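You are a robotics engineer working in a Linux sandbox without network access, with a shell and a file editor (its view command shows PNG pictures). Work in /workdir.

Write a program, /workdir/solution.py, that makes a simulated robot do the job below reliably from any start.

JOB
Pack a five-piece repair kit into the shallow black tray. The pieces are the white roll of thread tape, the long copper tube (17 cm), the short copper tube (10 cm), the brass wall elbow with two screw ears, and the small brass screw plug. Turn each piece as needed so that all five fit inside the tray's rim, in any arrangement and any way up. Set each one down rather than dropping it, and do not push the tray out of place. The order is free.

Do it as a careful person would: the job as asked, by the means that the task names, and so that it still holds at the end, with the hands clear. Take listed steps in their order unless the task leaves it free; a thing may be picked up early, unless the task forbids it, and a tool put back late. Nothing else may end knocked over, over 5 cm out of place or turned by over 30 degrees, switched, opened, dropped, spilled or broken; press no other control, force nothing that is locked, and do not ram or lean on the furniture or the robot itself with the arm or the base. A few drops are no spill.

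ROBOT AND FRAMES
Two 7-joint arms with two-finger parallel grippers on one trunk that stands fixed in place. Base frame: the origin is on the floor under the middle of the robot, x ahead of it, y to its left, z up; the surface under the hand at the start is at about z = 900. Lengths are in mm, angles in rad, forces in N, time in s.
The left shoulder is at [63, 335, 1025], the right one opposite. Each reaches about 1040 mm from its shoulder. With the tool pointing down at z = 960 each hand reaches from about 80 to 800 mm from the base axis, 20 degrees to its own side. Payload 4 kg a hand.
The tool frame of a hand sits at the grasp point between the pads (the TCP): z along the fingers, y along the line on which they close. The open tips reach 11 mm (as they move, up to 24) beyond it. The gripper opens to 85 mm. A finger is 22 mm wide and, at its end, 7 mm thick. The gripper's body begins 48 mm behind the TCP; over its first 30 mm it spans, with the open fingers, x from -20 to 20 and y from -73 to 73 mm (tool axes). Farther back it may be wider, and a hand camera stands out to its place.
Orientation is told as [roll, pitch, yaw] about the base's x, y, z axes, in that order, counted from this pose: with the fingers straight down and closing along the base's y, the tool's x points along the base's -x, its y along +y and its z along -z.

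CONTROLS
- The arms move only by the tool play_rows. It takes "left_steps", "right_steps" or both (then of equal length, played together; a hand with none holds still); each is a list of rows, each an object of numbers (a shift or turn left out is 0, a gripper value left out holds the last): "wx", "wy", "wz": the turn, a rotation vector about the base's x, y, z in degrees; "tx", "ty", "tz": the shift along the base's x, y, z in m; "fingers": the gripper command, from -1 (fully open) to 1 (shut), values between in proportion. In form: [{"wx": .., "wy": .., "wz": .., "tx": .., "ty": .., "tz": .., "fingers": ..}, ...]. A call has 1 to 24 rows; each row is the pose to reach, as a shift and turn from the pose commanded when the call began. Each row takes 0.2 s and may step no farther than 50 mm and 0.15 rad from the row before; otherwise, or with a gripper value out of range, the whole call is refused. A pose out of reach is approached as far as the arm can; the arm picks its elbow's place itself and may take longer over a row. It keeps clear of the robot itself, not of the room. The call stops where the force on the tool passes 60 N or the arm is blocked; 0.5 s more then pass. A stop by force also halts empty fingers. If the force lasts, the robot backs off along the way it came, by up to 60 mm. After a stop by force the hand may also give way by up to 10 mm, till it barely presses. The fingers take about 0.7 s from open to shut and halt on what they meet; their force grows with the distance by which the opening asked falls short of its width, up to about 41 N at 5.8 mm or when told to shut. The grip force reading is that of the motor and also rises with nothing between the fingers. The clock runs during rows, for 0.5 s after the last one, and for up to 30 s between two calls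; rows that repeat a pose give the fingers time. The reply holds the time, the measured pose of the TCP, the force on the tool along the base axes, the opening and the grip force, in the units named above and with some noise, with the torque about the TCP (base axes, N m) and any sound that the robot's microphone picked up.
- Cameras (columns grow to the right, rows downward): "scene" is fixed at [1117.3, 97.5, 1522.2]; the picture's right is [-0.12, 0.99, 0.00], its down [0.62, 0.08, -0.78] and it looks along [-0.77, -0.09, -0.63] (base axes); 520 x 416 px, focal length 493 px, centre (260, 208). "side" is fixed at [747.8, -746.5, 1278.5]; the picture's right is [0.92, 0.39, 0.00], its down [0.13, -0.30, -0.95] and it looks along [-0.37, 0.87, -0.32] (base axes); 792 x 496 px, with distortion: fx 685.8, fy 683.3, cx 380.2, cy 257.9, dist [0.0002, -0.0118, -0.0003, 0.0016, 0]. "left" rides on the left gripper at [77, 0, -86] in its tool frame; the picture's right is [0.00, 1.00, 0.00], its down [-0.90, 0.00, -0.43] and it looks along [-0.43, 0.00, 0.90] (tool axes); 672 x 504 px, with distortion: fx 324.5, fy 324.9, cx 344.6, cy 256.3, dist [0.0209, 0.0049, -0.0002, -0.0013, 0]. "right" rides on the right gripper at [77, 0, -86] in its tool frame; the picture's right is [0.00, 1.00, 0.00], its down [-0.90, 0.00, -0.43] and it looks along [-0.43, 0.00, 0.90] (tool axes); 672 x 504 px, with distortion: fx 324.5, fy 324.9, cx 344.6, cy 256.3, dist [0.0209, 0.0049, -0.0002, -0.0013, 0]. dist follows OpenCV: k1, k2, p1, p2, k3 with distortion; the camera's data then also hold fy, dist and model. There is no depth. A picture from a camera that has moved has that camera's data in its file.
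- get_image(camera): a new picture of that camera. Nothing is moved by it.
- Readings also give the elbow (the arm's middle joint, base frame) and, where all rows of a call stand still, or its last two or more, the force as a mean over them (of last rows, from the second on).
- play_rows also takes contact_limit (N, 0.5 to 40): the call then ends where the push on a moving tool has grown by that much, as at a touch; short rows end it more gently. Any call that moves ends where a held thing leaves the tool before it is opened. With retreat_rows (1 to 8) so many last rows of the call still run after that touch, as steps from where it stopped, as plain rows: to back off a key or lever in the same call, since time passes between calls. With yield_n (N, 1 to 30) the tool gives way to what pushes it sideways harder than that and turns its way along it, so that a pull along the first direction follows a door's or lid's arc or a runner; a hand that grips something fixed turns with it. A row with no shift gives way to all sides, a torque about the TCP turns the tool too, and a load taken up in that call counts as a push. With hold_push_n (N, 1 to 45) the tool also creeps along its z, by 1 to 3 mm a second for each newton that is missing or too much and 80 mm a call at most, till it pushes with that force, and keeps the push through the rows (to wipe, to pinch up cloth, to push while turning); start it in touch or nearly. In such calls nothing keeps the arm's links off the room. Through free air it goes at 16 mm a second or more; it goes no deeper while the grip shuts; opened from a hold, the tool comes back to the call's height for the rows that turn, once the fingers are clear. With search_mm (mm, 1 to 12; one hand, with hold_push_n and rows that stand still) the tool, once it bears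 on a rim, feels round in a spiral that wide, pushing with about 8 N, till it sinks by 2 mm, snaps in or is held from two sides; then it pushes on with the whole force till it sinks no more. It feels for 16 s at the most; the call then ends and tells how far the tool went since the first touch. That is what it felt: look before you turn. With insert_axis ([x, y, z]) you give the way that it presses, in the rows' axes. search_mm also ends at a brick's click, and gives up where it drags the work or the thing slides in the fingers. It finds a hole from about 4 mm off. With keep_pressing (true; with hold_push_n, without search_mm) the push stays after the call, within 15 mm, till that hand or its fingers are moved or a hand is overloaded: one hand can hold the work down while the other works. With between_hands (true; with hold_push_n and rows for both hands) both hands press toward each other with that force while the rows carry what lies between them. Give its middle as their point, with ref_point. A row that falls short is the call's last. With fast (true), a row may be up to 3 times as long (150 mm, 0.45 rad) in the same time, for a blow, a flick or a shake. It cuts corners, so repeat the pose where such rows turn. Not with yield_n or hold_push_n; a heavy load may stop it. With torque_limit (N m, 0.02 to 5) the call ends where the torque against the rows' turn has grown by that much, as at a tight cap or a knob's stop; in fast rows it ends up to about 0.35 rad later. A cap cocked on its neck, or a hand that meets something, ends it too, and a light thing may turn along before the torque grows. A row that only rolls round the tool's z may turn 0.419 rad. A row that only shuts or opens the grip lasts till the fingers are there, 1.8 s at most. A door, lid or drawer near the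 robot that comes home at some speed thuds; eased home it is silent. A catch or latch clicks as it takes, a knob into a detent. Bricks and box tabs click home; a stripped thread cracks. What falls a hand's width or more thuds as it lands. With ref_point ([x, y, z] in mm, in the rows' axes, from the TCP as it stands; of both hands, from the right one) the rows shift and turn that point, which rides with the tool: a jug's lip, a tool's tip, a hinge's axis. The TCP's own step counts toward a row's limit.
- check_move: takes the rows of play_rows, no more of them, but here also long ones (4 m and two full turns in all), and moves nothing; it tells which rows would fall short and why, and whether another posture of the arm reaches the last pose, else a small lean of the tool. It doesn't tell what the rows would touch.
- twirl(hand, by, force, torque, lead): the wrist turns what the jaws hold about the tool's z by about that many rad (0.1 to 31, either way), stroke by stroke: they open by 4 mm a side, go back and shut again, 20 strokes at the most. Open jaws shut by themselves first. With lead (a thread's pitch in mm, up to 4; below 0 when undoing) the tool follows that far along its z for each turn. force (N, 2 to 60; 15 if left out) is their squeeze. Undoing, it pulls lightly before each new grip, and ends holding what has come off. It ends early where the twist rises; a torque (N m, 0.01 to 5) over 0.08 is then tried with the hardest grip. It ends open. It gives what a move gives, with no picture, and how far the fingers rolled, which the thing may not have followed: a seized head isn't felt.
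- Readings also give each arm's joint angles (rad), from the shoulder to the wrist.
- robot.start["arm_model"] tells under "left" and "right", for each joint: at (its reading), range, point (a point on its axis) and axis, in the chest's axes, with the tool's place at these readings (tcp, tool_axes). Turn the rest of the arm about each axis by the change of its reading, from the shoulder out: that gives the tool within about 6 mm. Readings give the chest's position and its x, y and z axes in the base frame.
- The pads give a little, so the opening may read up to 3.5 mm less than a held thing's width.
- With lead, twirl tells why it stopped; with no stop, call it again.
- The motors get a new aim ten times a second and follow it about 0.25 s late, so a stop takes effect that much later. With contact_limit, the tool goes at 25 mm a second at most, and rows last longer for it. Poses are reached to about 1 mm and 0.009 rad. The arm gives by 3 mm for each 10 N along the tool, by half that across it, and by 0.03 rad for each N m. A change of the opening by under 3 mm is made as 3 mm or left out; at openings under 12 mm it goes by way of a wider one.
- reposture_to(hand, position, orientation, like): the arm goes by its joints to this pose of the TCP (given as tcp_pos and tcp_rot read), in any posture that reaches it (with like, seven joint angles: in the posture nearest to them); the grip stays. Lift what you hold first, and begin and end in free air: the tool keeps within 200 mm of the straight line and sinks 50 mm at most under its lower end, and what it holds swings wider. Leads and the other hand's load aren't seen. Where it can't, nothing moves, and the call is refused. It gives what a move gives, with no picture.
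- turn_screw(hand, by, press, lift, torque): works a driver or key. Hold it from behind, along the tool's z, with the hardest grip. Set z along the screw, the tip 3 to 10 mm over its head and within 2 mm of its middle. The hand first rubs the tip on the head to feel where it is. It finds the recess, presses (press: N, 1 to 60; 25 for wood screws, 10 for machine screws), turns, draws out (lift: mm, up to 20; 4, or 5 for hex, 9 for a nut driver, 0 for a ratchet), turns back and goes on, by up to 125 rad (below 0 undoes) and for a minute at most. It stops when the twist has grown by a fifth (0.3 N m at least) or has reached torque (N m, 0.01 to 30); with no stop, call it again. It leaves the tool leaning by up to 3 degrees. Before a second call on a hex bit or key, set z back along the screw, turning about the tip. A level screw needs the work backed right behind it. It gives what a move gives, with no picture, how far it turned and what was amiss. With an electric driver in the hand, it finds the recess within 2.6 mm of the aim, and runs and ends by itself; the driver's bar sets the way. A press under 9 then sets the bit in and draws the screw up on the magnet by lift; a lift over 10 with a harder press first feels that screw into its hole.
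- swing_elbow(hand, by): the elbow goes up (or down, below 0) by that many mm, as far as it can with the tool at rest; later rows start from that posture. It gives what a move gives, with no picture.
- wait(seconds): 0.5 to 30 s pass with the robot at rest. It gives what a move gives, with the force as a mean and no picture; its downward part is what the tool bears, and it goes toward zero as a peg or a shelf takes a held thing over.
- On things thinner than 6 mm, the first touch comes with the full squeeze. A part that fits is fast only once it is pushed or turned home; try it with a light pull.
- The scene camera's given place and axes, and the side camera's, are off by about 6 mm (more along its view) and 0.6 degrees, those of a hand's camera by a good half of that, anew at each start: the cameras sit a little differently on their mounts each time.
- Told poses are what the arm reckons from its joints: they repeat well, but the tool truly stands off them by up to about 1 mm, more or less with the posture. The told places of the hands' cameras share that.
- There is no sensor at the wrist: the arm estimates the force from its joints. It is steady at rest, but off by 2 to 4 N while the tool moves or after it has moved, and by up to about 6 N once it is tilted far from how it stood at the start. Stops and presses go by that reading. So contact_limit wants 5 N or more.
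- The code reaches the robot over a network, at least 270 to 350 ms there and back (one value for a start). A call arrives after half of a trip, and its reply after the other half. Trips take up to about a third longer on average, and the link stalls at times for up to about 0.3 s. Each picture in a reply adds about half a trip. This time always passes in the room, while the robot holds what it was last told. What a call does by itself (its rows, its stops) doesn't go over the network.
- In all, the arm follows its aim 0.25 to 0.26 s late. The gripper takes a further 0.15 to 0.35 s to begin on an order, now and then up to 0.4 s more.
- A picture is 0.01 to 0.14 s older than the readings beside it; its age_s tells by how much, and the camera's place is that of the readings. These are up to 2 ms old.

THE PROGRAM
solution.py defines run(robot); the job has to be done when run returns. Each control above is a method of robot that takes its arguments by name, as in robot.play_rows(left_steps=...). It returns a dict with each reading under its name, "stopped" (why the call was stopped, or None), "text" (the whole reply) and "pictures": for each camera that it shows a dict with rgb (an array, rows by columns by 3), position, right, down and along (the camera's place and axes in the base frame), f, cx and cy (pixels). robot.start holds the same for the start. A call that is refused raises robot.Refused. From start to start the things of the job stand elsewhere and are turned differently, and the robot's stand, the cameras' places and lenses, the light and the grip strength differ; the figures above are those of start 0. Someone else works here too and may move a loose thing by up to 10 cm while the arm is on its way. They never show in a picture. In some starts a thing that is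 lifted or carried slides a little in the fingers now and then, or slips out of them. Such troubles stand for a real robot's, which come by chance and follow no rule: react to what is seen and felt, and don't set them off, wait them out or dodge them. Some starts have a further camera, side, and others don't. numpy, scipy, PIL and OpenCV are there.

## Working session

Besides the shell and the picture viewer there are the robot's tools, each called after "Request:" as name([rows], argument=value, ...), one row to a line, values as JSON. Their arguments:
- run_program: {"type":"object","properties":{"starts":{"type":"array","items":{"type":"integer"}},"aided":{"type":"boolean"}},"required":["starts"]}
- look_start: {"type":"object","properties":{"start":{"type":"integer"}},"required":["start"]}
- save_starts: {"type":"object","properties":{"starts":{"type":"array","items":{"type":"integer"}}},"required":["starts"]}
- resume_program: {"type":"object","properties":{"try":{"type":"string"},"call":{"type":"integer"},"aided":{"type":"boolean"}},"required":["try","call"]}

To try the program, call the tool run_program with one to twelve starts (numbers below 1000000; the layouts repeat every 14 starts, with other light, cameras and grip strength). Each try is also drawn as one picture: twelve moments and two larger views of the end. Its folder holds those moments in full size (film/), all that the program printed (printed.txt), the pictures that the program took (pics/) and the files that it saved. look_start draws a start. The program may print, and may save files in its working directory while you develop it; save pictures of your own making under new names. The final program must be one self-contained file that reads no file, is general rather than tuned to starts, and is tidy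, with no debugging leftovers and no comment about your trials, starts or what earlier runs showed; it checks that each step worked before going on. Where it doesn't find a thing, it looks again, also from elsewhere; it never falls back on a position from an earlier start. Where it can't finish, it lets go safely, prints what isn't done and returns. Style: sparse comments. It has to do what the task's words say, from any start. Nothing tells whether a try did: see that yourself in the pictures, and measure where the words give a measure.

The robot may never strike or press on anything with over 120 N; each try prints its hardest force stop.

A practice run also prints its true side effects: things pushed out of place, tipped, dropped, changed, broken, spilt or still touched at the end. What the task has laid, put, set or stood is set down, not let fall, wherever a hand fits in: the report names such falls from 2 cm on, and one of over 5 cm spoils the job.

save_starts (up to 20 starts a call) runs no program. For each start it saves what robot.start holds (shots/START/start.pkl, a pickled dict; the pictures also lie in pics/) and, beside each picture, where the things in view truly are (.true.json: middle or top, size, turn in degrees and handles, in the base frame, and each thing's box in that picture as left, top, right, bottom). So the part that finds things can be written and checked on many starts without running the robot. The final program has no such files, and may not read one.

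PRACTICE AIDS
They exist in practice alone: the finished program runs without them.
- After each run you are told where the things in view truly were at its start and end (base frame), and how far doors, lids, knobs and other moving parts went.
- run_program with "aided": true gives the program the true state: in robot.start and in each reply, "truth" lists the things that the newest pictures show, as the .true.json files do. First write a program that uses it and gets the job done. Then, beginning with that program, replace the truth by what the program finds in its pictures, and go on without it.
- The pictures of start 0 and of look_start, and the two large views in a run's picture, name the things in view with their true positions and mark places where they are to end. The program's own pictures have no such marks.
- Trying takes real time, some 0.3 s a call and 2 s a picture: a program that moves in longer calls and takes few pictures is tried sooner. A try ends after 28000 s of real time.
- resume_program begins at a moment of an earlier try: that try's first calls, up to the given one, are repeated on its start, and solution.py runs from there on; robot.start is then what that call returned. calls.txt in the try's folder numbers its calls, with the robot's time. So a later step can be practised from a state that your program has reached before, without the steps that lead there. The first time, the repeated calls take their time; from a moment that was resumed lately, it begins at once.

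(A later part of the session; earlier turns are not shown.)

```bash
cd /workdir && cat src/d_world.py src/e_arm.py
```

```text
# ---------------------------------------------------------------- what is known of the bench

GOOD_MATCH, GOOD_RIM = 0.68, 0.7


class World:
    """The pieces, the tray, a cloud of points on all else that stands there, and where bare bench was seen."""

    def __init__(self):
        self.pieces, self.tray, self.bench = make_pieces(), Tray(), NOMINAL_BENCH
        self.held = None
        self.cloud = np.empty((0, 3))
        self.grid = Grid(*WORK_AREA, 4.0)
        self.bare = np.zeros(self.grid.shape, np.uint8)

    def others(self, piece=None):
        return [other for other in self.pieces if other.found and other not in (piece, self.held)]

    def over_tray(self, point):
        return self.tray.found and self.tray.beyond_wall(point)[0] < 0

    def support(self, point):
        return self.bench + Tray.FLOOR * self.over_tray(point)

    def is_inside(self, piece):
        return piece.found and self.tray.found and not piece.leans \
            and self.tray.beyond_wall(moved(piece.pose, piece.corners)).max() < 3.5

    def take_in(self, pairs, more_views=()):
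        """Bring everything up to date with some stereo pairs."""
        views = [view for pair in pairs for view in pair] + list(more_views)
        self.find_tray(views)
        for piece in self.pieces:
            if piece.found and piece is not self.held:
                self.follow(piece, views)
        for piece in self.pieces:
            if not piece.found and piece is not self.held:
                self.search(piece, views)
        for pair in pairs:
            self.scan(*pair)
        self.forget_points_on_known_things()

    def scan(self, a, b):
        points = stereo_points(a, b)
        for view in (a, b):
            depth = np.zeros(view.shape, np.float32)
            depth[view.index(points)] = view.distance(points)
            depth = cv2.morphologyEx(depth, cv2.MORPH_CLOSE, disc(2))
            self.cloud = self.cloud[depth[view.index(self.cloud)] < view.distance(self.cloud) - 8]
        points = points[((points[:, :2] > WORK_AREA[0]) & (points[:, :2] < WORK_AREA[1])).all(axis=1)]
        height = points[:, 2] - self.bench
        noise = 3 + (a.distance(points) / 180) ** 2
        self.bare[self.grid.index(points[np.abs(height) < 4])] = 1
        known = [part for piece in self.others() for part in piece.parts_at(piece.pose)]
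        if self.tray.found:
            known.append(moved(self.tray.pose, box(*np.outer(Tray.OUTER, (-1, 1)), (0, Tray.RIM))))
        fringe = np.any([cv2.dilate(view.silhouette(known), disc(8))[view.index(points)] for view in (a, b)], axis=0)
        points = np.r_[self.cloud, points[(height > np.where(fringe, 55, noise)) & (height < 260)]]
        points = points[np.unique(np.round(points / 1.5) @ (1, 1e3, 1e7), return_index=True)[1]]
        self.cloud = points[cKDTree(points).query(points, 8)[0][:, -1] < 5]

    def forget_points_on_known_things(self):
        grid = Grid(*WORK_AREA, 2.0)
        tops = cv2.dilate(self.known_heights(grid), disc(3))
        self.cloud = self.cloud[self.cloud[:, 2] - self.bench > np.where(tops > 0, tops + 30, 0)[grid.index(self.cloud)]]
        self.bare[self.known_heights(self.grid) > 0] = 1

    def find_tray(self, views):
        tray = self.tray
        if tray.found:
            pose, contrast, in_sight = tray.fit(views, tray.pose, 4)
            if in_sight < 0.6 or min(view.distance(pose[:3, 3]) for view in views) > 400:
                return
            tray.found = contrast > GOOD_RIM
        if not tray.found:
            fits = [tray.fit(views, guess, 8) for guess in tray.guesses(views, self.bench)]
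            pose, contrast, _ = max((fit for fit in fits if fit[2] > 0.6), key=lambda fit: fit[1], default=(None, 0, 0))
            tray.found = contrast > GOOD_RIM
            if tray.found and tray.pose is not None and pose[:3, 0] @ tray.pose[:3, 0] < 0:
                pose = pose @ flat_frame(0, 0, 0, np.pi)
        if tray.found:
            tray.pose = pose

    def follow(self, piece, views):
        evidence = Evidence(piece, views, piece.pose, self.others(piece))
        if evidence.in_sight > 0.75 and evidence.scale > 1.0:
            quality, pose, leans = self.match(piece, evidence, piece.pose)
            piece.found = quality > GOOD_MATCH
            if piece.found:
                piece.pose, piece.leans = pose, leans

    def search(self, piece, views):
        matches = []
        for x, y, yaw in piece.guesses(views, Grid(*WORK_AREA, 2.0), self.bench):
            guess = piece.laid(piece.rests[0], x, y, yaw, self.support((x, y, 0)))
            evidence = Evidence(piece, views, guess, self.others(piece))
            if evidence.in_sight > 0.5:
                pose = self.match(piece, evidence, guess)[1]
                evidence = Evidence(piece, views, pose, self.others(piece))
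                if evidence.in_sight > 0.5:
                    matches.append(self.match(piece, evidence, pose))
        quality, pose, leans = max(matches, key=lambda match: match[0], default=(0, None, False))
        if quality > GOOD_MATCH:
            piece.pose, piece.leans, piece.found = pose, leans, True

    def match(self, piece, evidence, near):
        """The quality and pose of the best fit round a pose, and whether the piece leans or lies on something."""
        x, y, yaw, support = *near[:2, 3], heading(near[:, 0]), self.support(near[:3, 3])
        turns = np.arange(24) * np.pi / 12 if len(piece.rests) > 1 else [0]
        groups = [[piece.laid(rest, x, y, yaw + turn, support) for turn in turns] for rest in piece.rests]
        upright = sorted(groups[0], key=evidence.overlap)[-2:]
        fallen = sorted(sum(groups[1:], []), key=evidence.overlap)[-5:]
        flat = max((evidence.fit(pose) for pose in upright + fallen),
                   key=lambda pose: evidence.quality(pose) + 0.04 * (pose[2, 2] > 0.99))
        quality = evidence.quality(flat)
        if 0.35 < quality < 0.88 and len(evidence.windows) > 1:
            free = max((evidence.fit(pose, FREE, 6.0, rounds=3) for pose in (flat, near)), key=evidence.quality)
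            clearance = free[2, 3] - piece.height_of_origin(free) - support
            if evidence.quality(free) > quality + 0.06 and clearance > -4 and free[2, 3] > flat[2, 3] + 3:
                return evidence.quality(free), free, True
        return quality, flat, False

    def known_heights(self, grid, without=None, reserved=()):
        heights = np.zeros(grid.shape, np.float32)
        if self.tray.pose is not None:
            for half, height in ((Tray.OUTER, Tray.RIM), (Tray.INNER - grid.cell, Tray.FLOOR)):
                grid.paint(heights, moved(self.tray.pose, box(*np.outer(half, (-1, 1)), [0])), height)
        parts = [part for piece in self.others(without) for part in piece.parts_at(piece.pose)]
        for part in sorted(parts + list(reserved), key=lambda part: part[:, 2].max()):
            grid.paint(heights, part, part[:, 2].max() - self.bench)
        return heights

    def heights(self, grid, without=None, reserved=()):
        """The height over the bench of all that stands on it."""
        heights = self.known_heights(grid, without, reserved)
        np.maximum.at(heights, grid.index(self.cloud), self.cloud[:, 2] - self.bench)
        heights[[0, -1]] = heights[:, [0, -1]] = 0
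        return heights

    def ground(self):
        return cv2.morphologyEx(self.bare, cv2.MORPH_CLOSE, disc(3)) > 0

    def ceiling(self):
        """How high a thing has to pass over each spot. What wasn't seen is taken to be as high as its surroundings."""
        heights = self.heights(self.grid)
        heights = np.where(self.ground(), heights, cv2.dilate(heights, disc(8)))
        return self.bench + np.maximum(cv2.dilate(heights, disc(4)) + 13, 30)


class Relief:
    """The sideways room at every height round a spot."""
    LEVELS = np.r_[np.arange(5, 60, 3), np.arange(60, 270, 15)]

    def __init__(self, world, centre, without, reach=220, cell=1.0, ground_only=False, reserved=()):
        self.grid, self.bench = Grid(centre[:2] - reach, centre[:2] + reach, cell), world.bench
        heights = world.heights(self.grid, without, reserved)
        if ground_only:
            spots = self.grid.to_world(np.moveaxis(np.indices(self.grid.shape), 0, 2))
            heights = np.maximum(heights, 20 * ~world.ground()[world.grid.index(spots)])
        self.top = self.bench + heights.max() + 20
        self.room = cell * np.minimum([cv2.distanceTransform((heights <= level).view(np.uint8), cv2.DIST_L2, 5)
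                                       for level in self.LEVELS], 100)

    def clearance(self, points, shifts=np.zeros((1, 2))):
        """The least room round these points, for each level shift of them."""
        points = points[points[:, 2] < self.top]
        level = np.maximum(np.searchsorted(self.LEVELS, points[:, 2] - self.bench - 2) - 1, 0)
        return self.room[(level, *self.grid.index(points[:, :2] + shifts[:, None]))].min(axis=1, initial=100)


# ---------------------------------------------------------------- the arms

class Arm:
    """Moves by aims (x, y, z, yaw, pitch), with the yaw counted through as the wrist turns."""
    UPPER, FOREARM, HAND = 420.8, 314.3, 309.5

    def __init__(self, robot, name):
        self.robot, self.name, self.side = robot, name, 1 if name == 'left' else -1
        self.reading = robot.start
        self.shoulder = robot.start['chest position'] + np.dot(robot.start['arm_model'][name]['point'][1],
                                                               robot.start['chest axes'])
        self.fix, self.cast = np.zeros(9), np.zeros(2)
        self.missed = []

    def read(self, name):
        return np.array(self.reading[f'{self.name}_{name}'])

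    @property
    def gap(self):
        return float(self.read('finger_gap'))

    @property
    def told_tool(self):
        return frame(self.read('tcp_pos'), Rotation.from_euler('xyz', self.read('tcp_rot')).as_rotvec()) \
            @ frame(rotvec=(0, np.pi, 0))

    @property
    def aim(self):
        position, (_, pitch, yaw) = self.read('tcp_pos') + self.fix[:3], self.read('tcp_rot')
        rough = self.middle_yaw(position) - self.side * self.read('joint angles')[6]
        return np.r_[position, rough + wrapped(yaw - rough), pitch]

    def middle_yaw(self, position):
        return heading(position[:3] - self.shoulder) + self.side * np.pi

    def unwound(self, aim):
        middle = self.middle_yaw(aim)
        return np.r_[aim[:3], middle + wrapped(aim[3] - middle), aim[4]]

    def slack(self, aim):
        """Roughly how far inside its limits the arm is at an aim, in mm."""
        pointing = np.array([-np.cos(aim[3]) * np.sin(aim[4]), -np.sin(aim[3]) * np.sin(aim[4]), -np.cos(aim[4])])
        wrist = aim[:3] - self.HAND * pointing - self.shoulder
        stretch = np.linalg.norm(wrist)
        bend = np.arccos(np.clip((self.FOREARM ** 2 + stretch ** 2 - self.UPPER ** 2) / (2 * self.FOREARM * stretch), -1, 1))
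        slope = np.arcsin(wrist[2] / stretch) - bend
        forearm = np.r_[np.cos(slope) * wrist[:2] / np.linalg.norm(wrist[:2]), np.sin(slope)]
        if any(np.linalg.norm((aim - missed) * (1, 1, 1, 60, 100)) < 25 for missed in self.missed):
            return -1.0
        return min(718 - stretch, stretch - 300, 200 * (1.98 - np.arccos(np.clip(forearm @ pointing, -1, 1))),
                   100 * (np.pi - 0.45 - abs(aim[3] - self.middle_yaw(aim))))

    def row(self, aim, gap):
        start, goal = self.told_tool, tool_frame(aim)
        shift = (goal[:3, 3] - self.fix[:3] - start[:3, 3]) / 1000
        turn = Rotation.from_matrix(goal[:3, :3] @ start[:3, :3].T).as_rotvec(degrees=True)
        row = dict(zip(('tx', 'ty', 'tz', 'wx', 'wy', 'wz'), map(float, np.r_[shift, turn])))
        return row if gap is None else dict(row, **self.fingers(gap))

    @staticmethod
    def fingers(gap):
        return {'fingers': float(np.clip(1 - gap / 42.5, -1, 1))}

    def play(self, rows, **options):
        self.reading = self.robot.play_rows(**{f'{self.name}_steps': rows}, **options)
        return self.reading['stopped']

    def follow(self, aims, gap=None):
        """Go through aims that lie a row apart."""
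        for k in range(0, len(aims), 22):
            if self.play([self.row(aim, gap) for aim in aims[k:k + 22]]):
                raise Setback(f"the {self.name} arm stopped: {self.reading['stopped']}")
            if np.linalg.norm((self.aim - aims[k:k + 22][-1]) * (1, 1, 1, 100, 100)) > 7:
                self.missed.append(aims[-1])
                raise Setback(f'the {self.name} arm fell short')

    def go(self, aim, gap=None, step=30.0):
        self.follow(spaced([self.aim, aim], step)[1:], gap)

    def feel_down(self, aim, slow):
        """Line up over an aim and sink to it, the last slow mm gently, or to a touch. Returns the height left."""
        for _ in range(4):
            before = self.aim
            over, near = raised(aim, before[2] - aim[2]), raised(aim, min(slow, before[2] - aim[2]))
            aims = [*spaced([before, over, near], 4.5)[1:], *spaced([near, aim], 2.1)[1:]]
            touched = self.play([self.row(each, None) for each in aims[:24]], contact_limit=5)
            left = self.aim[2] - aim[2]
            if left < 2.5 or (touched and (left < slow - 4 or before[2] - self.aim[2] < 2)):
                break
        return left

    def set_fingers(self, gap):
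        self.play([self.fingers(gap)])

    def holds(self, width):
        return width - 6 < self.gap < width + 4

    def view_of(self, picture):
        view = View(picture, self.told_tool, self.gap, self.fix)
        view.chroma -= self.cast
        return view

    def look(self):
        return self.view_of(self.robot.get_image(camera=self.name)['pictures'][self.name])

    def look_twice(self):
        """A stereo pair; the second picture is taken BASELINE further along the tool's y."""
        first = self.look()
        self.go(aside(self.aim, BASELINE))
        return first, self.look()


BASELINE = 50.0


def aside(aim, by):
    return aim + by * np.array([-np.sin(aim[3]), np.cos(aim[3]), 0, 0, 0])


def spaced(corners, step):
    """Aims along straight lines, at most step mm and a matching turn apart."""
    aims = [corners[0]]
    for a, b in zip(corners, corners[1:]):
        count = int(max(np.linalg.norm((b - a)[:3]) / step, np.linalg.norm((b - a)[3:]) / min(0.02 + step / 200, 0.13))) + 1
        aims += list(np.linspace(a, b, count + 1)[1:])
    return np.array(aims)
```

```bash
cd /workdir && cat src/f_plan.py debug.py build.sh off.py data.py v2.py
```

```text
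# ---------------------------------------------------------------- planning

# Each piece's place in the tray, in the order of packing: its middle, and the line on which the fingers close.
SLOTS = {'tape': (-45, 28.5, 0), 'elbow': (60, 31.5, 0), 'plug': (62, -40, 0),
         'short tube': (-41, -29.5, np.pi / 2), 'long tube': (1, -9.5, np.pi / 2)}
PITCHES = (0.0, 0.15, -0.15, 0.3, -0.3, 0.42, 0.54)
RELEASE = 7.0
LEAST_ROOM = 2.0


@dataclass
class Grip:
    """A way to pinch a piece: the point between the pads, the height of the tips and the closing line."""
    middle: np.ndarray
    tips: float
    closing: float
    width: float
    offset: float
    overlap: float

    def aim(self, yaw, pitch):
        z = self.tips + tip_depth(self.width) * np.cos(pitch) + 11 * abs(np.sin(pitch))
        back = (z - self.middle[2]) * np.tan(pitch)
        return np.array([self.middle[0] + back * np.cos(yaw), self.middle[1] + back * np.sin(yaw), z, yaw, pitch])


def pinch(piece, closing, offset, rise):
    """The piece's width between fingers that reach down to rise over its underside, and the grip if it holds."""
    axes = flat_frame(*piece.pose[:2, 3], 0, closing - np.pi / 2)
    points = moved(np.linalg.inv(axes) @ piece.pose, piece.points)
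    band = points[np.abs(points[:, 0] - offset) < 12]
    tips = band[:, 2].min(initial=np.inf) + rise
    band = band[band[:, 2] > tips - 2]
    if len(band) == 0:
        return np.inf, None
    low, high = band[:, 1].min(), band[:, 1].max()
    one, other = band[band[:, 1] < low + 0.8][:, ::2], band[band[:, 1] > high - 0.8][:, ::2]
    opposed = one[cKDTree(other).query(one)[0] < 2.5]
    if high - low > 66 or len(opposed) == 0:
        return high - low, None
    x, z = (opposed.min(axis=0) + opposed.max(axis=0)) / 2
    overlap = opposed[:, 1].max() - tips
    middle = moved(axes, np.array([offset, (low + high) / 2, z]))
    return high - low, Grip(middle, tips, closing, high - low, offset, overlap) if abs(x - offset) < 6 and overlap > 4.5 else None


def grips_on(piece):
    """The pinches in which the piece won't turn, taken as low as it allows."""
    closings = heading(piece.pose[:, 0]) + np.arange(60) * np.pi / 60
    grips = {}
    for offset, rise in itertools.product(piece.grip_offsets, (2.5, 7.0, 23.5)):
        widths, found = zip(*[pinch(piece, closing, offset, rise) for closing in closings])
        for k, grip in enumerate(found):
            if grip and grip.width < min(widths[(k + n) % 60] for n in (-2, -1, 1, 2)) + 0.4:
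                grips.setdefault((offset, k), grip)
    return list(grips.values())


@dataclass
class Pick:
    arm: Arm
    grip: Grip
    aim: np.ndarray
    opening: float
    merit: float


def picks_of(piece, arms, world):
    """The best pick for each arm and each way in which the piece can sit in the hand."""
    relief, best = Relief(world, piece.pose[:3, 3], piece), {}
    for grip, arm, flip, pitch in itertools.product(grips_on(piece), arms, (-1, 1), PITCHES):
        aim = arm.unwound(grip.aim(grip.closing + flip * np.pi / 2, pitch))
        slack = min(arm.slack(aim), arm.slack(raised(aim, 70)))
        if slack < 0 or grip.overlap - 11 * abs(np.sin(pitch)) < 4:
            continue
        for spare in (12, 7):
            hand = np.r_[hand_points(round(grip.width + spare)), hand_points(round(grip.width))]
            room = relief.clearance(moved(tool_frame(aim), hand))[0]
            merit = min(room, 10) + 0.5 * spare + 0.03 * min(slack, 40) - max(10 * pitch, -16 * pitch) - 0.02 * abs(grip.offset) \
                - 0.3 * abs(aim[3] - arm.aim[3]) + 0.3 * min(grip.overlap, 18)
            kind = (arm, pitch, grip.offset * flip, round(grip.width / 3))
            if room >= LEAST_ROOM and (kind not in best or merit > best[kind].merit):
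                best[kind] = Pick(arm, grip, aim, grip.width + spare, merit)
            if room >= 10:
                break
    return list(best.values())


@dataclass
class Goal:
    """Where a piece may be set down: at one of some spots, with the fingers closing along one of some lines."""
    piece: Piece
    relief: Relief
    support: float
    spots: np.ndarray
    costs: np.ndarray
    closings: np.ndarray
    wanted_room: float = 3.5
    least_room: float = LEAST_ROOM
    leeway: float = np.inf

    def best(self, arm, held, pitch, width):
        """The merit and aim of the best way to set the piece down; held is its pose in the tool's frame.

        For the sake of reach, a spot may be taken that is worse than the best by leeway.
        """
        best = (-np.inf, None)
        for closing, flip in itertools.product(self.closings, (-1, 1)):
            if flip < 0 and best[0] > self.wanted_room - 0.3:
                break
            aim = np.array([0, 0, 0, closing + flip * np.pi / 2, pitch])
            body = moved(tool_frame(aim) @ held, self.piece.sparse)
            axes = flat_frame(0, 0, 0, self.closings[0])[:2, :2]
            middle = axes @ ((body[:, :2] @ axes).min(axis=0) + (body[:, :2] @ axes).max(axis=0)) / 2
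            aim[:3] = *-middle, self.support - body[:, 2].min()
            footprint = np.c_[body[:, :2] - middle, np.full(len(body), self.support)]
            hand = moved(tool_frame(aim), hand_points(round(width + RELEASE)))
            room = self.relief.clearance(np.r_[footprint, hand], self.spots)
            merits = np.where(room < self.least_room, -np.inf, np.minimum(room, self.wanted_room) - self.costs)
            for k in np.argsort(-merits):
                if merits[k] <= max(best[0] - 0.3, merits.max() - self.leeway):
                    break
                there = arm.unwound(aim + (*self.spots[k], 0, 0, 0))
                slack = min(arm.slack(there), arm.slack(raised(there, 50)))
                if slack > 0:
                    best = max(best, (merits[k] + 0.01 * min(slack - 30, 0), there), key=lambda option: option[0])
                    break
        return best


def spots_round(centre, reach, step):
    return box(*[np.arange(-reach, reach + 1, step)] * 2, [0]) + centre


def level_pitch(piece, held, pitch):
    """The pitch at which the held piece lies most nearly at rest."""
    pitches = pitch + np.linspace(-0.4, 0.4, 81)
    heights = [piece.height_of_origin(tool_frame((0, 0, 0, 0, p)) @ held) for p in pitches]
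    return float(np.clip(pitches[np.argmin(heights)], -0.4, 0.6))


def route(world, arm, goal, points, step):
    """Aims that lead the points (in the tool's frame) to a goal, low and round what stands high."""
    ceiling, ground = world.ceiling(), world.ground()
    start, options = arm.aim, []
    normal = np.array([start[1] - goal[1], goal[0] - start[0], 0, 0, 0])
    length = np.linalg.norm(normal)
    detours = [start + (goal - start) * share + normal / length * side for share in (0.25, 0.5, 0.75)
               for side in (-180, -120, -60, 60, 120, 180) if world.held and length > 120]
    for via in [(start + goal) / 2] + [via for via in detours if arm.slack(via) > 20]:
        aims = spaced([start, via, goal], step)
        needed = np.array([aim[2] + (ceiling[world.grid.index(p)] - p[:, 2]).max()
                           for aim in aims for p in [moved(tool_frame(aim), points)]])
        cost = np.linalg.norm(np.diff(aims[:, :2], axis=0), axis=1).sum() \
            + step * (0.1 * np.sum(needed - needed.min()) + 3 * np.sum(~ground[world.grid.index(aims)]))
        if not world.held:
            needed = np.maximum(needed + 15, aims[:, 2])
        needed[[0, -1]] = np.maximum(needed[[0, -1]], (start[2], goal[2]))
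        apart = np.abs(np.subtract.outer(*[np.arange(len(aims))] * 2))
        aims[:, 2] = (needed - 0.8 * step * np.maximum(apart - 1, 0)).max(axis=1)
        options.append((cost, aims))
    return min(options, key=lambda option: option[0])[1]


def viewpoints(world, arms, target, distance):
    """Arms and aims for a stereo look at a target, the handiest first."""
    ceiling, options = world.ceiling(), []
    for arm, yaw, pitch in itertools.product(arms, np.arange(16) * np.pi / 8, (0.25, 0.45, 0.7)):
        tool = tool_frame((0, 0, 0, yaw, pitch))
        middle = arm.unwound(np.r_[target - moved(tool, CAMERA + distance * SIGHT), yaw, pitch])
        ends = [aside(middle, side * BASELINE / 2) for side in (-1, 1)]
        hand = np.concatenate([moved(tool_frame(end), hand_points(85)) for end in ends])
        lift = max((ceiling[world.grid.index(hand)] - hand[:, 2]).max() + 15, 0)
        slack = min(arm.slack(raised(end, lift)) for end in ends)
        if slack > 0:
            cost = lift + 100 * abs(pitch - 0.45) + 15 * abs(middle[3] - arm.aim[3]) - min(slack, 40) \
                + 0.1 * np.linalg.norm(middle[:3] - arm.aim[:3]) + 0.3 * np.linalg.norm(target - arm.shoulder)
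            options.append((cost, arm, raised(ends[0], lift)))
    return [option[1:] for option in sorted(options, key=lambda option: option[0])]


# ================= debug harness (not part of the final program)
import time as _time
np.set_printoptions(suppress=True, precision=1, linewidth=170)
_NAMES={'roll of thread tape':'tape','long copper tube':'long tube','short copper tube':'short tube','hex brass wall elbow':'elbow','brass test plug':'plug','tube tray':'tray'}
_T={}; _N=[0,0.0]
def _log(*a): print(f'[{_N[0]} t{_N[1]:.0f}]',*a)
def _wrap(cls,name,after=None,before=None):
    f=getattr(cls,name)
    def g(self,*a,**k):
        if before: before(self,*a,**k)
        r=f(self,*a,**k)
        if after: after(self,r,*a,**k)
        return r
    setattr(cls,name,g)
def _err(name,pose):
    if name not in _T or pose is None: return ''
    t=_T[name]; c=pose[:3,3]+(pose[:3,:3]@(0,2.6,1.7) if name=='elbow' else pose[:3,2]*1.6 if name=='plug' else (0,0,11) if name=='tray' else 0)
    return f" err{c-t['centre']} tilt{t.get('tilt')}"
class _Robot:
    def __init__(s,r): s.r=r; s.start=r.start; s.Refused=r.Refused; s.note(r.start)
    def note(s,r):
        _N[1]=r.get('time',_N[1])
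        if r.get('truth'):
            tr=r['truth']; tr=tr['things'] if isinstance(tr,dict) else tr
            for t in tr:
                if t['name'] in _NAMES and 'centre' in t: _T[_NAMES[t['name']]]=t
        snd=[l for l in r.get('text','').split('\n') if 'sound' in l or 'heard' in l]
        if snd: _log('SOUND',snd)
        return r
    def call(s,name,k):
        _N[0]+=1; t=_time.time(); r=getattr(s.r,name)(**k); _RT[name]=_RT.get(name,0)+_time.time()-t
        _REC.append((name,k,{a:b for a,b in r.items() if a!='pictures'})); return s.note(r)
    def play_rows(s,**k): return s.call('play_rows',k)
    def get_image(s,**k): return s.call('get_image',k)
_REC=[]; _RT={}
def _a(x): return None if x is None else f'{x[:3]} y{x[3]:.2f} p{x[4]:.2f}'
_wrap(Packer,'transfer',before=lambda s,p:_log('==',p.name,'try',p.tries))
_wrap(Packer,'plan',lambda s,r,p:_log('plan',r[0].arm.name,_a(r[0].aim),f'w{r[0].grip.width:.1f} open{r[0].opening:.0f} off{r[0].grip.offset} m{r[0].merit:.1f}','->',getattr(r[1],'__name__','relay'),_a(r[2]),_err(p.name,p.pose)))
_wrap(Packer,'confirm',lambda s,r,p,a,t:_log('confirm',_Q[0],_err(p.name,p.pose)))
_wrap(Packer,'take',lambda s,r,p,k:_log('took gap',k.arm.gap,'held',s.held_pose[:3,3]))
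_wrap(Packer,'look_in_hand',lambda s,r:_log('in hand',_Q[0],s.held_pose[:3,3],'gap',s.carrier.gap,_err(s.world.held.name,r.tool@s.held_pose)))
_wrap(Arm,'feel_down',lambda s,r,a,w:_log(f'felt left {r:.1f}',_a(s.aim),s.reading['stopped'] and 'touch',s.read('wrist_force')))
_wrap(Arm,'play',lambda s,r,*a,**k:r and not k and _log('STOP',r,_a(s.aim)))
_Q=['']; _M={}
def _q(s,r,p): _Q[0]=f'q{r:.2f} vis{s.in_sight:.2f}'
_wrap(Evidence,'quality',_q)
def _m(s,r,p,e,n): _M[p.name]=max(_M.get(p.name,0),r[0])
_wrap(World,'match',_m)
def _tf(s,r,v,p,reach):
    if len(v)==1: _log(f'tray c{r[1]:.2f} vis{r[2]:.2f}',(r[0]-p)[:2,3],_err('tray',r[0]))
    else: _M['tray']=max(_M.get('tray',0),r[1])
_wrap(Tray,'fit',_tf)
def _ti(s,r,*a):
    inv=np.linalg.inv(s.tray.pose) if s.tray.pose is not None else np.eye(4)
    _log('seen',f"tray c{_M.get('tray',0):.2f}{'' if s.tray.found else ' LOST'};",'; '.join(p.name+f' q{_M.get(p.name,0):.2f}'+(' LOST' if not p.found else (' LEANS' if p.leans else '')+(' fallen' if p.pose[2,2]<.99 else '')+(f' uv{(inv@p.pose)[:2,3]}' if s.over_tray(p.pose[:3,3]) else f' {p.pose[:3,3].round()}')) for p in s.pieces if p.name in _M or not p.found)); _M.clear()
_wrap(World,'take_in',_ti)
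def _fit(s,r,pose,freedoms=SLIDE,step=3,**k):
    if freedoms==(0,2,4):
        d=np.linalg.inv(pose)@r; A=k['axes']; _log(f'  hand fit q{s.overlap(pose,8):.2f}->{s.overlap(r,8):.2f}',A.T@(r-pose)[:3,3],f'rot{(A.T@Rotation.from_matrix(r[:3,:3]@pose[:3,:3].T).as_rotvec())[1]:.2f}')
_wrap(Evidence,'fit',_fit)
def run(robot):
    import pickle
    t=_time.time()
    try: Packer(_Robot(robot)).pack()
    finally:
        print('real',round(_time.time()-t),'cpu',round(_time.process_time()),{k:round(v) for k,v in _RT.items()})
        if not hasattr(robot,'replay'): pickle.dump(({a:b for a,b in robot.start.items() if a!='pictures'},_REC),open('rec.pkl','wb'))
#!/bin/bash
cd /workdir; cat src/*.py > solution.py; [ "$1" = final ] || cat debug.py >> solution.py; python3 -c "import solution"
import glob,json,os,pickle,time,numpy as np,cv2,re
np.set_printoptions(suppress=True,precision=2,linewidth=170)
import importlib.util
src=''.join(open(f).read() for f in sorted(glob.glob('/workdir/src/*.py')))
open('/workdir/sol.py','w').write(src)
import sol as S
from cam import load
from mont import mont
a=np.arcsin(0.4305); MOUNT=np.eye(4); MOUNT[:3]=np.array([[0,1,0],[-np.cos(a),0,-np.sin(a)],[-np.sin(a),0,np.cos(a)],[77,0,-86]]).T
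def mkview(c,mount,gap=85):
    T=np.eye(4); T[:3]=np.array([c[k] for k in ('right','down','along','position')]).T
    return S.View(c,T@np.linalg.inv(MOUNT),gap,mount)
def survey(run,n=99):
    mounts={'left':np.zeros(9),'right':np.zeros(9)}; V=[]
    for f in sorted(glob.glob(run+'/pics/*.png')):
        h=f[:-4].split('_')[-1]
        if h in mounts and len(V)<n: V.append(mkview(load(f),mounts[h])); V[-1].name=os.path.basename(f)[:-4]
    return V,mounts
NAMES={'roll of thread tape':'tape','long copper tube':'long tube','short copper tube':'short tube','hex brass wall elbow':'elbow','brass test plug':'plug','tube tray':'tray'}
def truth(start):
    T={}
    for f in glob.glob(f'/workdir/shots/{start%14}/pics/*.true.json'):
        for t in json.load(open(f))['things']:
            if t['name'] in NAMES and 'centre' in t: T[NAMES[t['name']]]=np.r_[t['centre'],np.radians(t['yaw'])]
    return T
from off import *
def views(run,wanted,gaps={}):
    calls=[int(l.split()[0]) for l in open(run+'/calls.txt') if 'get_image' in l]
    F=[f for f in sorted(glob.glob(run+'/pics/*.png')) if not os.path.basename(f).startswith('000')]
    hand=lambda f:f[:-4].split('_')[-1]
    if not os.path.exists(run+'/cal.pkl'):
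        m={'left':np.zeros(9),'right':np.zeros(9)}; fs=[run+'/pics/000_left.png',run+'/pics/000_right.png']+F[:12]
        V=[mkview(load(f),m[hand(f)]) for f in fs]; b=S.calibrate(V,list(m.values()))
        pickle.dump((m,b,{h:S.colour_cast([v for v in V if v.fix is m[h]]) for h in m}),open(run+'/cal.pkl','wb'))
    m,b,cast=pickle.load(open(run+'/cal.pkl','rb')); out=[]
    for n in wanted:
        f=F[calls.index(n)]; v=mkview(load(f),m[hand(f)],gaps.get(n,85)); v.chroma-=cast[hand(f)]; v.name=f; out.append(v)
    return out,b
from data import *
import sys
ims=[]
for a in sys.argv[1:]:
    run,n=a.split(':'); (v,),b=views('runs/'+run,[int(n)]); T=truth(int(run.split('start')[1]))
    c=v.project(T['tray'][None,:3])[0].astype(int); w=np.s_[max(c[1]-160,0):c[1]+160,max(c[0]-160,0):c[0]+160]; sc=1.4
    for im in (v.rgb[w][:,:,::-1],cv2.cvtColor((S.Tube.colour(v,w)*255).astype(np.uint8),cv2.COLOR_GRAY2BGR)):
        im=cv2.resize(im,None,fx=sc,fy=sc,interpolation=cv2.INTER_CUBIC); ims.append(im)
cv2.imwrite('pics/m1.png',mont(ims[::2]+ims[1::2],len(ims)//2))
```

```bash
cd /workdir && cat src/g_job.py
```

```text
# ---------------------------------------------------------------- the job

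# Aims of the left arm; those of the right arm mirror them.
STATIONS = ((540, 330, 1190, 1.57, 0.45), (680, 270, 1200, 3.14, 0.65), (360, 300, 1190, 3.14, 0.45))
MORE_STATIONS = ((560, 120, 1180, 2.6, 0.5), (690, 480, 1180, 3.6, 0.7), (420, 520, 1180, 4.2, 0.45))
PARKED = (300, 520, 1130, 3.14, 0.2)
HOVER = 42.0
MOST_TRIES = 7


class Packer:
    def __init__(self, robot):
        self.robot, self.world = robot, World()
        self.arms = Arm(robot, 'left'), Arm(robot, 'right')
        self.pieces = sorted(self.world.pieces, key=lambda piece: list(SLOTS).index(piece.name))
        self.mirror = None
        self.carrier = self.held_pose = self.held_width = None

    def pack(self):
        self.first_survey()
        for _ in range(MOST_TRIES * len(self.pieces)):
            piece = self.next_piece()
            if piece is None:
                break
            piece.tries += 1
            try:
                self.transfer(piece)
            except (Setback, self.robot.Refused) as setback:
                print(f'{piece.name}: {setback}')
                self.free_hand()
        for arm in self.arms:
            self.attempt(self.park, arm)
        missing = [piece.name for piece in self.pieces if not self.world.is_inside(piece)]
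        print(f"Not done: {', '.join(missing)} not seen lying in the tray." if missing else 'All five pieces are in the tray.')

    def attempt(self, step, *arguments):
        try:
            return step(*arguments)
        except (Setback, self.robot.Refused) as setback:
            print(setback)

    def next_piece(self):
        """The long tube comes last, since it leaves the fingers no room for the short one."""
        left = [piece for piece in self.pieces
                if piece.tries < MOST_TRIES and not (piece.set_down and self.world.is_inside(piece))]
        if any(piece.name == 'short tube' for piece in left):
            left = [piece for piece in left if piece.name != 'long tube' or self.world.over_tray(self.place_of(piece))]
        return min(left, key=lambda piece: piece.tries // 3, default=None)

    @staticmethod
    def place_of(piece):
        return np.zeros(3) if piece.pose is None else piece.pose[:3, 3]

    # Moving about

    def travel(self, arm, goal, gap=None):
        """Rise as needed, then go over to the goal; the hand may end higher than that."""
        piece = self.world.held
        points = np.concatenate([hand_points(round(g)) for g in (arm.gap, gap or arm.gap)])[::2]
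        if piece:
            points = np.r_[points, moved(self.held_pose, piece.sparse)]
        aims = route(self.world, arm, goal, points, 16.0 if piece else 32.0)
        if aims[0, 2] > arm.aim[2] + 2:
            arm.go(aims[0], step=15.0)
        arm.follow(aims[1:], gap)

    def mirrored(self, arm, aim):
        return np.array(aim) * (1, arm.side, 1, arm.side, 1)

    def park(self, arm):
        goal = self.mirrored(arm, PARKED)
        if np.linalg.norm(arm.aim[:2] - goal[:2]) > 30:
            self.travel(arm, goal, 85)

    def make_way_for(self, arm):
        self.park(self.arms[arm is self.arms[0]])

    # Looking

    def sweep(self, stations):
        return [pair for station in stations for arm in self.arms for pair in self.attempt(self.visit, arm, station) or ()]

    def visit(self, arm, station):
        other = self.arms[arm is self.arms[0]]
        if abs(other.aim[1] - station[1] * arm.side) < 320:
            self.park(other)
        self.travel(arm, aside(self.mirrored(arm, station), -BASELINE / 2), 85)
        return [arm.look_twice()]

    def first_survey(self):
        at_start = [arm.view_of(self.robot.start['pictures'][arm.name]) for arm in self.arms]
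        pairs = self.sweep(STATIONS)
        views = at_start + [view for pair in pairs for view in pair]
        self.world.bench = calibrate(views, [arm.fix for arm in self.arms])
        for arm in self.arms:
            own = [view for view in views if view.fix is arm.fix]
            arm.cast = colour_cast(own)
            for view in own:
                view.chroma -= arm.cast
        self.world.take_in(pairs, at_start)

    def look_at(self, target, distance, variant=0):
        options = viewpoints(self.world, self.arms, np.r_[target[:2], self.world.bench + 10], distance)
        if not options:
            return
        arm, aim = options[3 * variant % len(options)]
        self.make_way_for(arm)
        self.travel(arm, aim, 85)
        self.world.take_in([arm.look_twice()])

    def locate(self, thing, name, distance, variant=0):
        """Look closely at a piece or the tray; if it isn't there, look round it and then everywhere."""
        def round_about():
            if thing.pose is not None:
                self.look_at(thing.pose[:3, 3], 310, variant + 1)

        searches = [round_about, lambda: self.world.take_in(self.sweep(STATIONS)),
                    lambda: self.world.take_in(self.sweep(MORE_STATIONS))]
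        for _ in range(6):
            if thing.pose is not None and (thing.found or len(searches) == 3):
                expected = thing.pose[:3, 3].copy()
                self.look_at(expected, distance, variant)
                if thing.found and np.linalg.norm(thing.pose[:3, 3] - expected) < 40:
                    return
            if not thing.found:
                if not searches:
                    break
                searches.pop(0)()
        raise Setback(f'the {name} was not found')

    # Choosing

    def slot_of(self, piece):
        """A piece's place in the tray. The layout is mirrored so that the tubes come near the left arm."""
        tray = self.world.tray.pose
        if self.mirror is None:
            self.mirror = np.where(moved(np.linalg.inv(tray), self.arms[0].shoulder)[:2] > 0, -1, 1)
        u, v, closing = SLOTS[piece.name]
        return moved(tray, np.r_[self.mirror * (u, v), 0]), heading(tray[:, 0]) + closing

    def slot_goal(self, piece):
        world, (slot, closing) = self.world, self.slot_of(piece)
        floor, reserved, turns = world.bench + Tray.FLOOR, [], np.zeros(1)
        if not isinstance(piece, Tube):
            turns = np.array([0, 1, -1, 2, -2, 3, -3, 4, -4, 5, -5, 6]) * np.pi / 12
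            reserved = [part for tube in self.pieces if isinstance(tube, Tube) and not world.is_inside(tube)
                        for part in tube.parts_at(tube.laid(tube.rests[0], *self.slot_of(tube)[0][:2],
                                                            heading(world.tray.pose[:, 0]), floor))]
        spots = spots_round(slot, 9, 1.0)
        return Goal(piece, Relief(world, slot, piece, reserved=reserved), floor, spots[:, :2],
                    0.08 * np.linalg.norm(spots - slot, axis=1), closing + turns, leeway=0.2)

    def tray_goal(self, piece):
        world, (slot, closing) = self.world, self.slot_of(piece)
        centre = world.tray.pose[:3, 3]
        spots = spots_round(centre, 105, 3.0)
        spots = spots[world.tray.beyond_wall(spots) < -9]
        return Goal(piece, Relief(world, centre, piece, 280), world.bench + Tray.FLOOR, spots[:, :2],
                    0.005 * np.linalg.norm(spots - slot, axis=1), closing + np.arange(12) * np.pi / 12)

    def bench_goal(self, piece, next_arm=None):
        world = self.world
        centre = world.tray.pose[:3, 3]
        spots = spots_round(centre, 330, 15.0)
        spots = spots[(world.tray.beyond_wall(spots) > 30) & world.ground()[world.grid.index(spots)]]
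        if next_arm:
            spots = spots[np.linalg.norm((spots - next_arm.shoulder)[:, :2], axis=1) < 620]
        return Goal(piece, Relief(world, centre, piece, 500, 2.0, ground_only=True), world.bench, spots[:, :2],
                    0.02 * np.linalg.norm(spots - centre, axis=1), np.arange(4) * np.pi / 4, 28.0, 10.0)

    def strays(self, piece):
        """The other pieces in the tray that lie away from their places."""
        return [other for other in self.world.others(piece) if self.world.over_tray(other.pose[:3, 3])
                and (other.leans or np.linalg.norm((other.pose[:3, 3] - self.slot_of(other)[0])[:2]) > 5.5)]

    def choose(self, piece, picks, goal):
        best = (-np.inf, None, None)
        for pick in sorted(picks, key=lambda pick: -pick.merit):
            if pick.merit + 2 * goal.wanted_room < best[0] or (best[1] and goal.leeway > 1):
                break
            held = np.linalg.inv(tool_frame(pick.aim)) @ piece.pose
            merit, aim = goal.best(pick.arm, held, level_pitch(piece, held, pick.aim[4]), pick.grip.width)
            best = max(best, (pick.merit + 2 * merit, pick, aim), key=lambda option: option[0])
        return best[1:]

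    def plan(self, piece):
        """The pick, the kind of goal and the aim there: into the tray if possible, else to a better spot."""
        world = self.world
        picks = picks_of(piece, self.arms, world)
        host = min(self.arms, key=lambda arm: np.linalg.norm(arm.shoulder - world.tray.pose[:3, 3]))
        in_tray = world.over_tray(piece.pose[:3, 3])
        goals = [self.slot_goal]
        if not in_tray and not any(pick.arm is host and abs(pick.aim[4]) < 0.2 for pick in picks):
            goals.append(functools.partial(self.bench_goal, next_arm=host))
        strays = [other for other in self.strays(piece) if other.set_down and other.tries < 3]
        if not strays:
            goals += [self.tray_goal, self.bench_goal][:1 + in_tray]
        for make_goal in goals:
            pick, aim = self.choose(piece, picks, make_goal(piece))
            if pick:
                return pick, make_goal, aim
        piece.set_down = world.is_inside(piece)
        for other in strays:
            other.set_down = False
            piece.tries += 1
        raise Setback('there is no room to set it down' if picks else 'there is no room to take it')

    # Handling

    def transfer(self, piece):
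        if not self.world.tray.found:
            self.locate(self.world.tray, 'tray', 230)
        self.locate(piece, piece.name, 190, piece.tries - 1)
        pick, make_goal, aim = self.plan(piece)
        self.take(piece, pick)
        self.put(piece, make_goal, aim)
        if piece.set_down:
            self.locate(self.world.tray, 'tray', 230)

    def take(self, piece, pick):
        world, arm = self.world, pick.arm
        self.make_way_for(arm)
        self.travel(arm, raised(pick.aim, HOVER), pick.opening)
        self.confirm(piece, arm, 6)
        grip = min(grips_on(piece) or [pick.grip], key=lambda grip: np.linalg.norm(grip.middle - pick.grip.middle)
                   + 50 * abs(wrapped(grip.closing - pick.grip.closing, np.pi)))
        aim = grip.aim(pick.aim[3] + wrapped(grip.closing - pick.grip.closing, np.pi), pick.aim[4])
        if arm.feel_down(aim, 4) > 2.5:
            raise Setback('the fingers met something on the way down')
        self.confirm(piece, arm, 5)
        arm.set_fingers(0)
        if not arm.holds(grip.width):
            gap = arm.gap
            arm.set_fingers(max(pick.opening, gap + RELEASE))
            raise Setback(f'the fingers closed to {gap:.0f} mm')
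        world.held, piece.set_down = piece, False
        self.carrier, self.held_width = arm, grip.width
        self.held_pose = np.linalg.inv(tool_frame(arm.aim)) @ piece.pose
        self.held_pose[1, 3] = (np.linalg.inv(tool_frame(aim)) @ piece.pose)[1, 3]

    def confirm(self, piece, arm, tolerance):
        """Check from where the hand stands that the piece still lies there, and refine its pose."""
        evidence = Evidence(piece, [arm.look()], piece.pose, self.world.others(piece))
        if evidence.in_sight < 0.25:
            return
        pose = evidence.fit(piece.pose, step=2.0)
        if evidence.quality(pose) < GOOD_MATCH - 0.1 or np.linalg.norm((pose - piece.pose)[:3, 3]) > tolerance:
            piece.found = False
            raise Setback('it is no longer where it was seen')
        if evidence.in_sight > 0.6:
            piece.pose = pose

    def check_grip(self):
        if not self.carrier.holds(self.held_width):
            raise Setback('it has left the fingers')

    def look_in_hand(self):
        """Follow how the piece sits in the fingers. Returns the view with the piece masked."""
        piece, view = self.world.held, self.carrier.look()
        expected = view.tool @ self.held_pose
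        evidence = Evidence(piece, [view], expected, self.world.others(piece))
        pose = evidence.fit(expected, (0, 2, 4), axes=view.tool[:3, :3], rounds=3)
        shift = np.linalg.norm(moved(pose, piece.corners) - moved(expected, piece.corners), axis=1).max()
        if shift > 4 and evidence.quality(pose) > max(evidence.quality(expected) + 0.07, 0.55):
            self.held_pose = np.linalg.inv(view.tool) @ pose
        view.clear &= cv2.dilate(view.silhouette(piece.parts_at(view.tool @ self.held_pose)), disc(6)) == 0
        return view

    def put(self, piece, make_goal, aim):
        world, arm = self.world, self.carrier
        for _ in range(5):
            self.travel(arm, raised(aim, HOVER - 10))
            self.check_grip()
            self.check_tray(self.look_in_hand())
            goal, before = make_goal(piece), aim
            goal.least_room /= 2
            aim = goal.best(arm, self.held_pose, level_pitch(piece, self.held_pose, arm.aim[4]), self.held_width)[1]
            if aim is None:
                raise Setback('there is no room to set it down')
            if np.linalg.norm((aim - before) * (1, 1, 0, 60, 60)) > 12:
                continue
            left = arm.feel_down(raised(aim, -8), 16) - 8
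            self.check_grip()
            if left < 10:
                return self.let_go(goal.support > world.bench)
        raise Setback('it does not come down')

    def check_tray(self, view):
        """Refine the tray's pose from a view over it; the tray may have been moved meanwhile."""
        tray = self.world.tray
        pose, contrast, in_sight = tray.fit([view], tray.pose, 0)
        if in_sight > 0.25 and self.world.over_tray(view.tool[:3, 3]):
            if contrast < 0.5 * GOOD_RIM:
                tray.found = False
                raise Setback('the tray is no longer where it was seen')
            if in_sight > 0.45:
                tray.pose = pose

    def let_go(self, in_tray):
        piece, arm = self.world.held, self.carrier
        piece.pose, piece.leans, piece.set_down = tool_frame(arm.aim) @ self.held_pose, False, in_tray
        self.world.held = None
        arm.set_fingers(self.held_width + RELEASE)
        arm.go(raised(arm.aim, HOVER), step=12.0)

    def free_hand(self):
        """After a setback: note where a lost piece may lie, or set a held one down on the bench."""
        piece, arm = self.world.held, self.carrier
        if piece and arm.holds(self.held_width):
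            self.attempt(self.put_aside, piece)
        if self.world.held and arm.holds(self.held_width):
            self.attempt(self.put_straight_down)
        if self.world.held:
            piece.pose = piece.laid(piece.rests[0], *arm.aim[:2], arm.aim[3], self.world.bench)
            piece.found, self.world.held = False, None

    def put_aside(self, piece):
        aim = self.bench_goal(piece).best(self.carrier, self.held_pose, self.carrier.aim[4], self.held_width)[1]
        if aim is not None:
            self.put(piece, self.bench_goal, aim)

    def put_straight_down(self):
        aim = self.carrier.aim
        self.carrier.feel_down(np.r_[aim[:2], self.world.bench + 10, aim[3:]], 0)
        self.let_go(False)


def run(robot):
    Packer(robot).pack()
```

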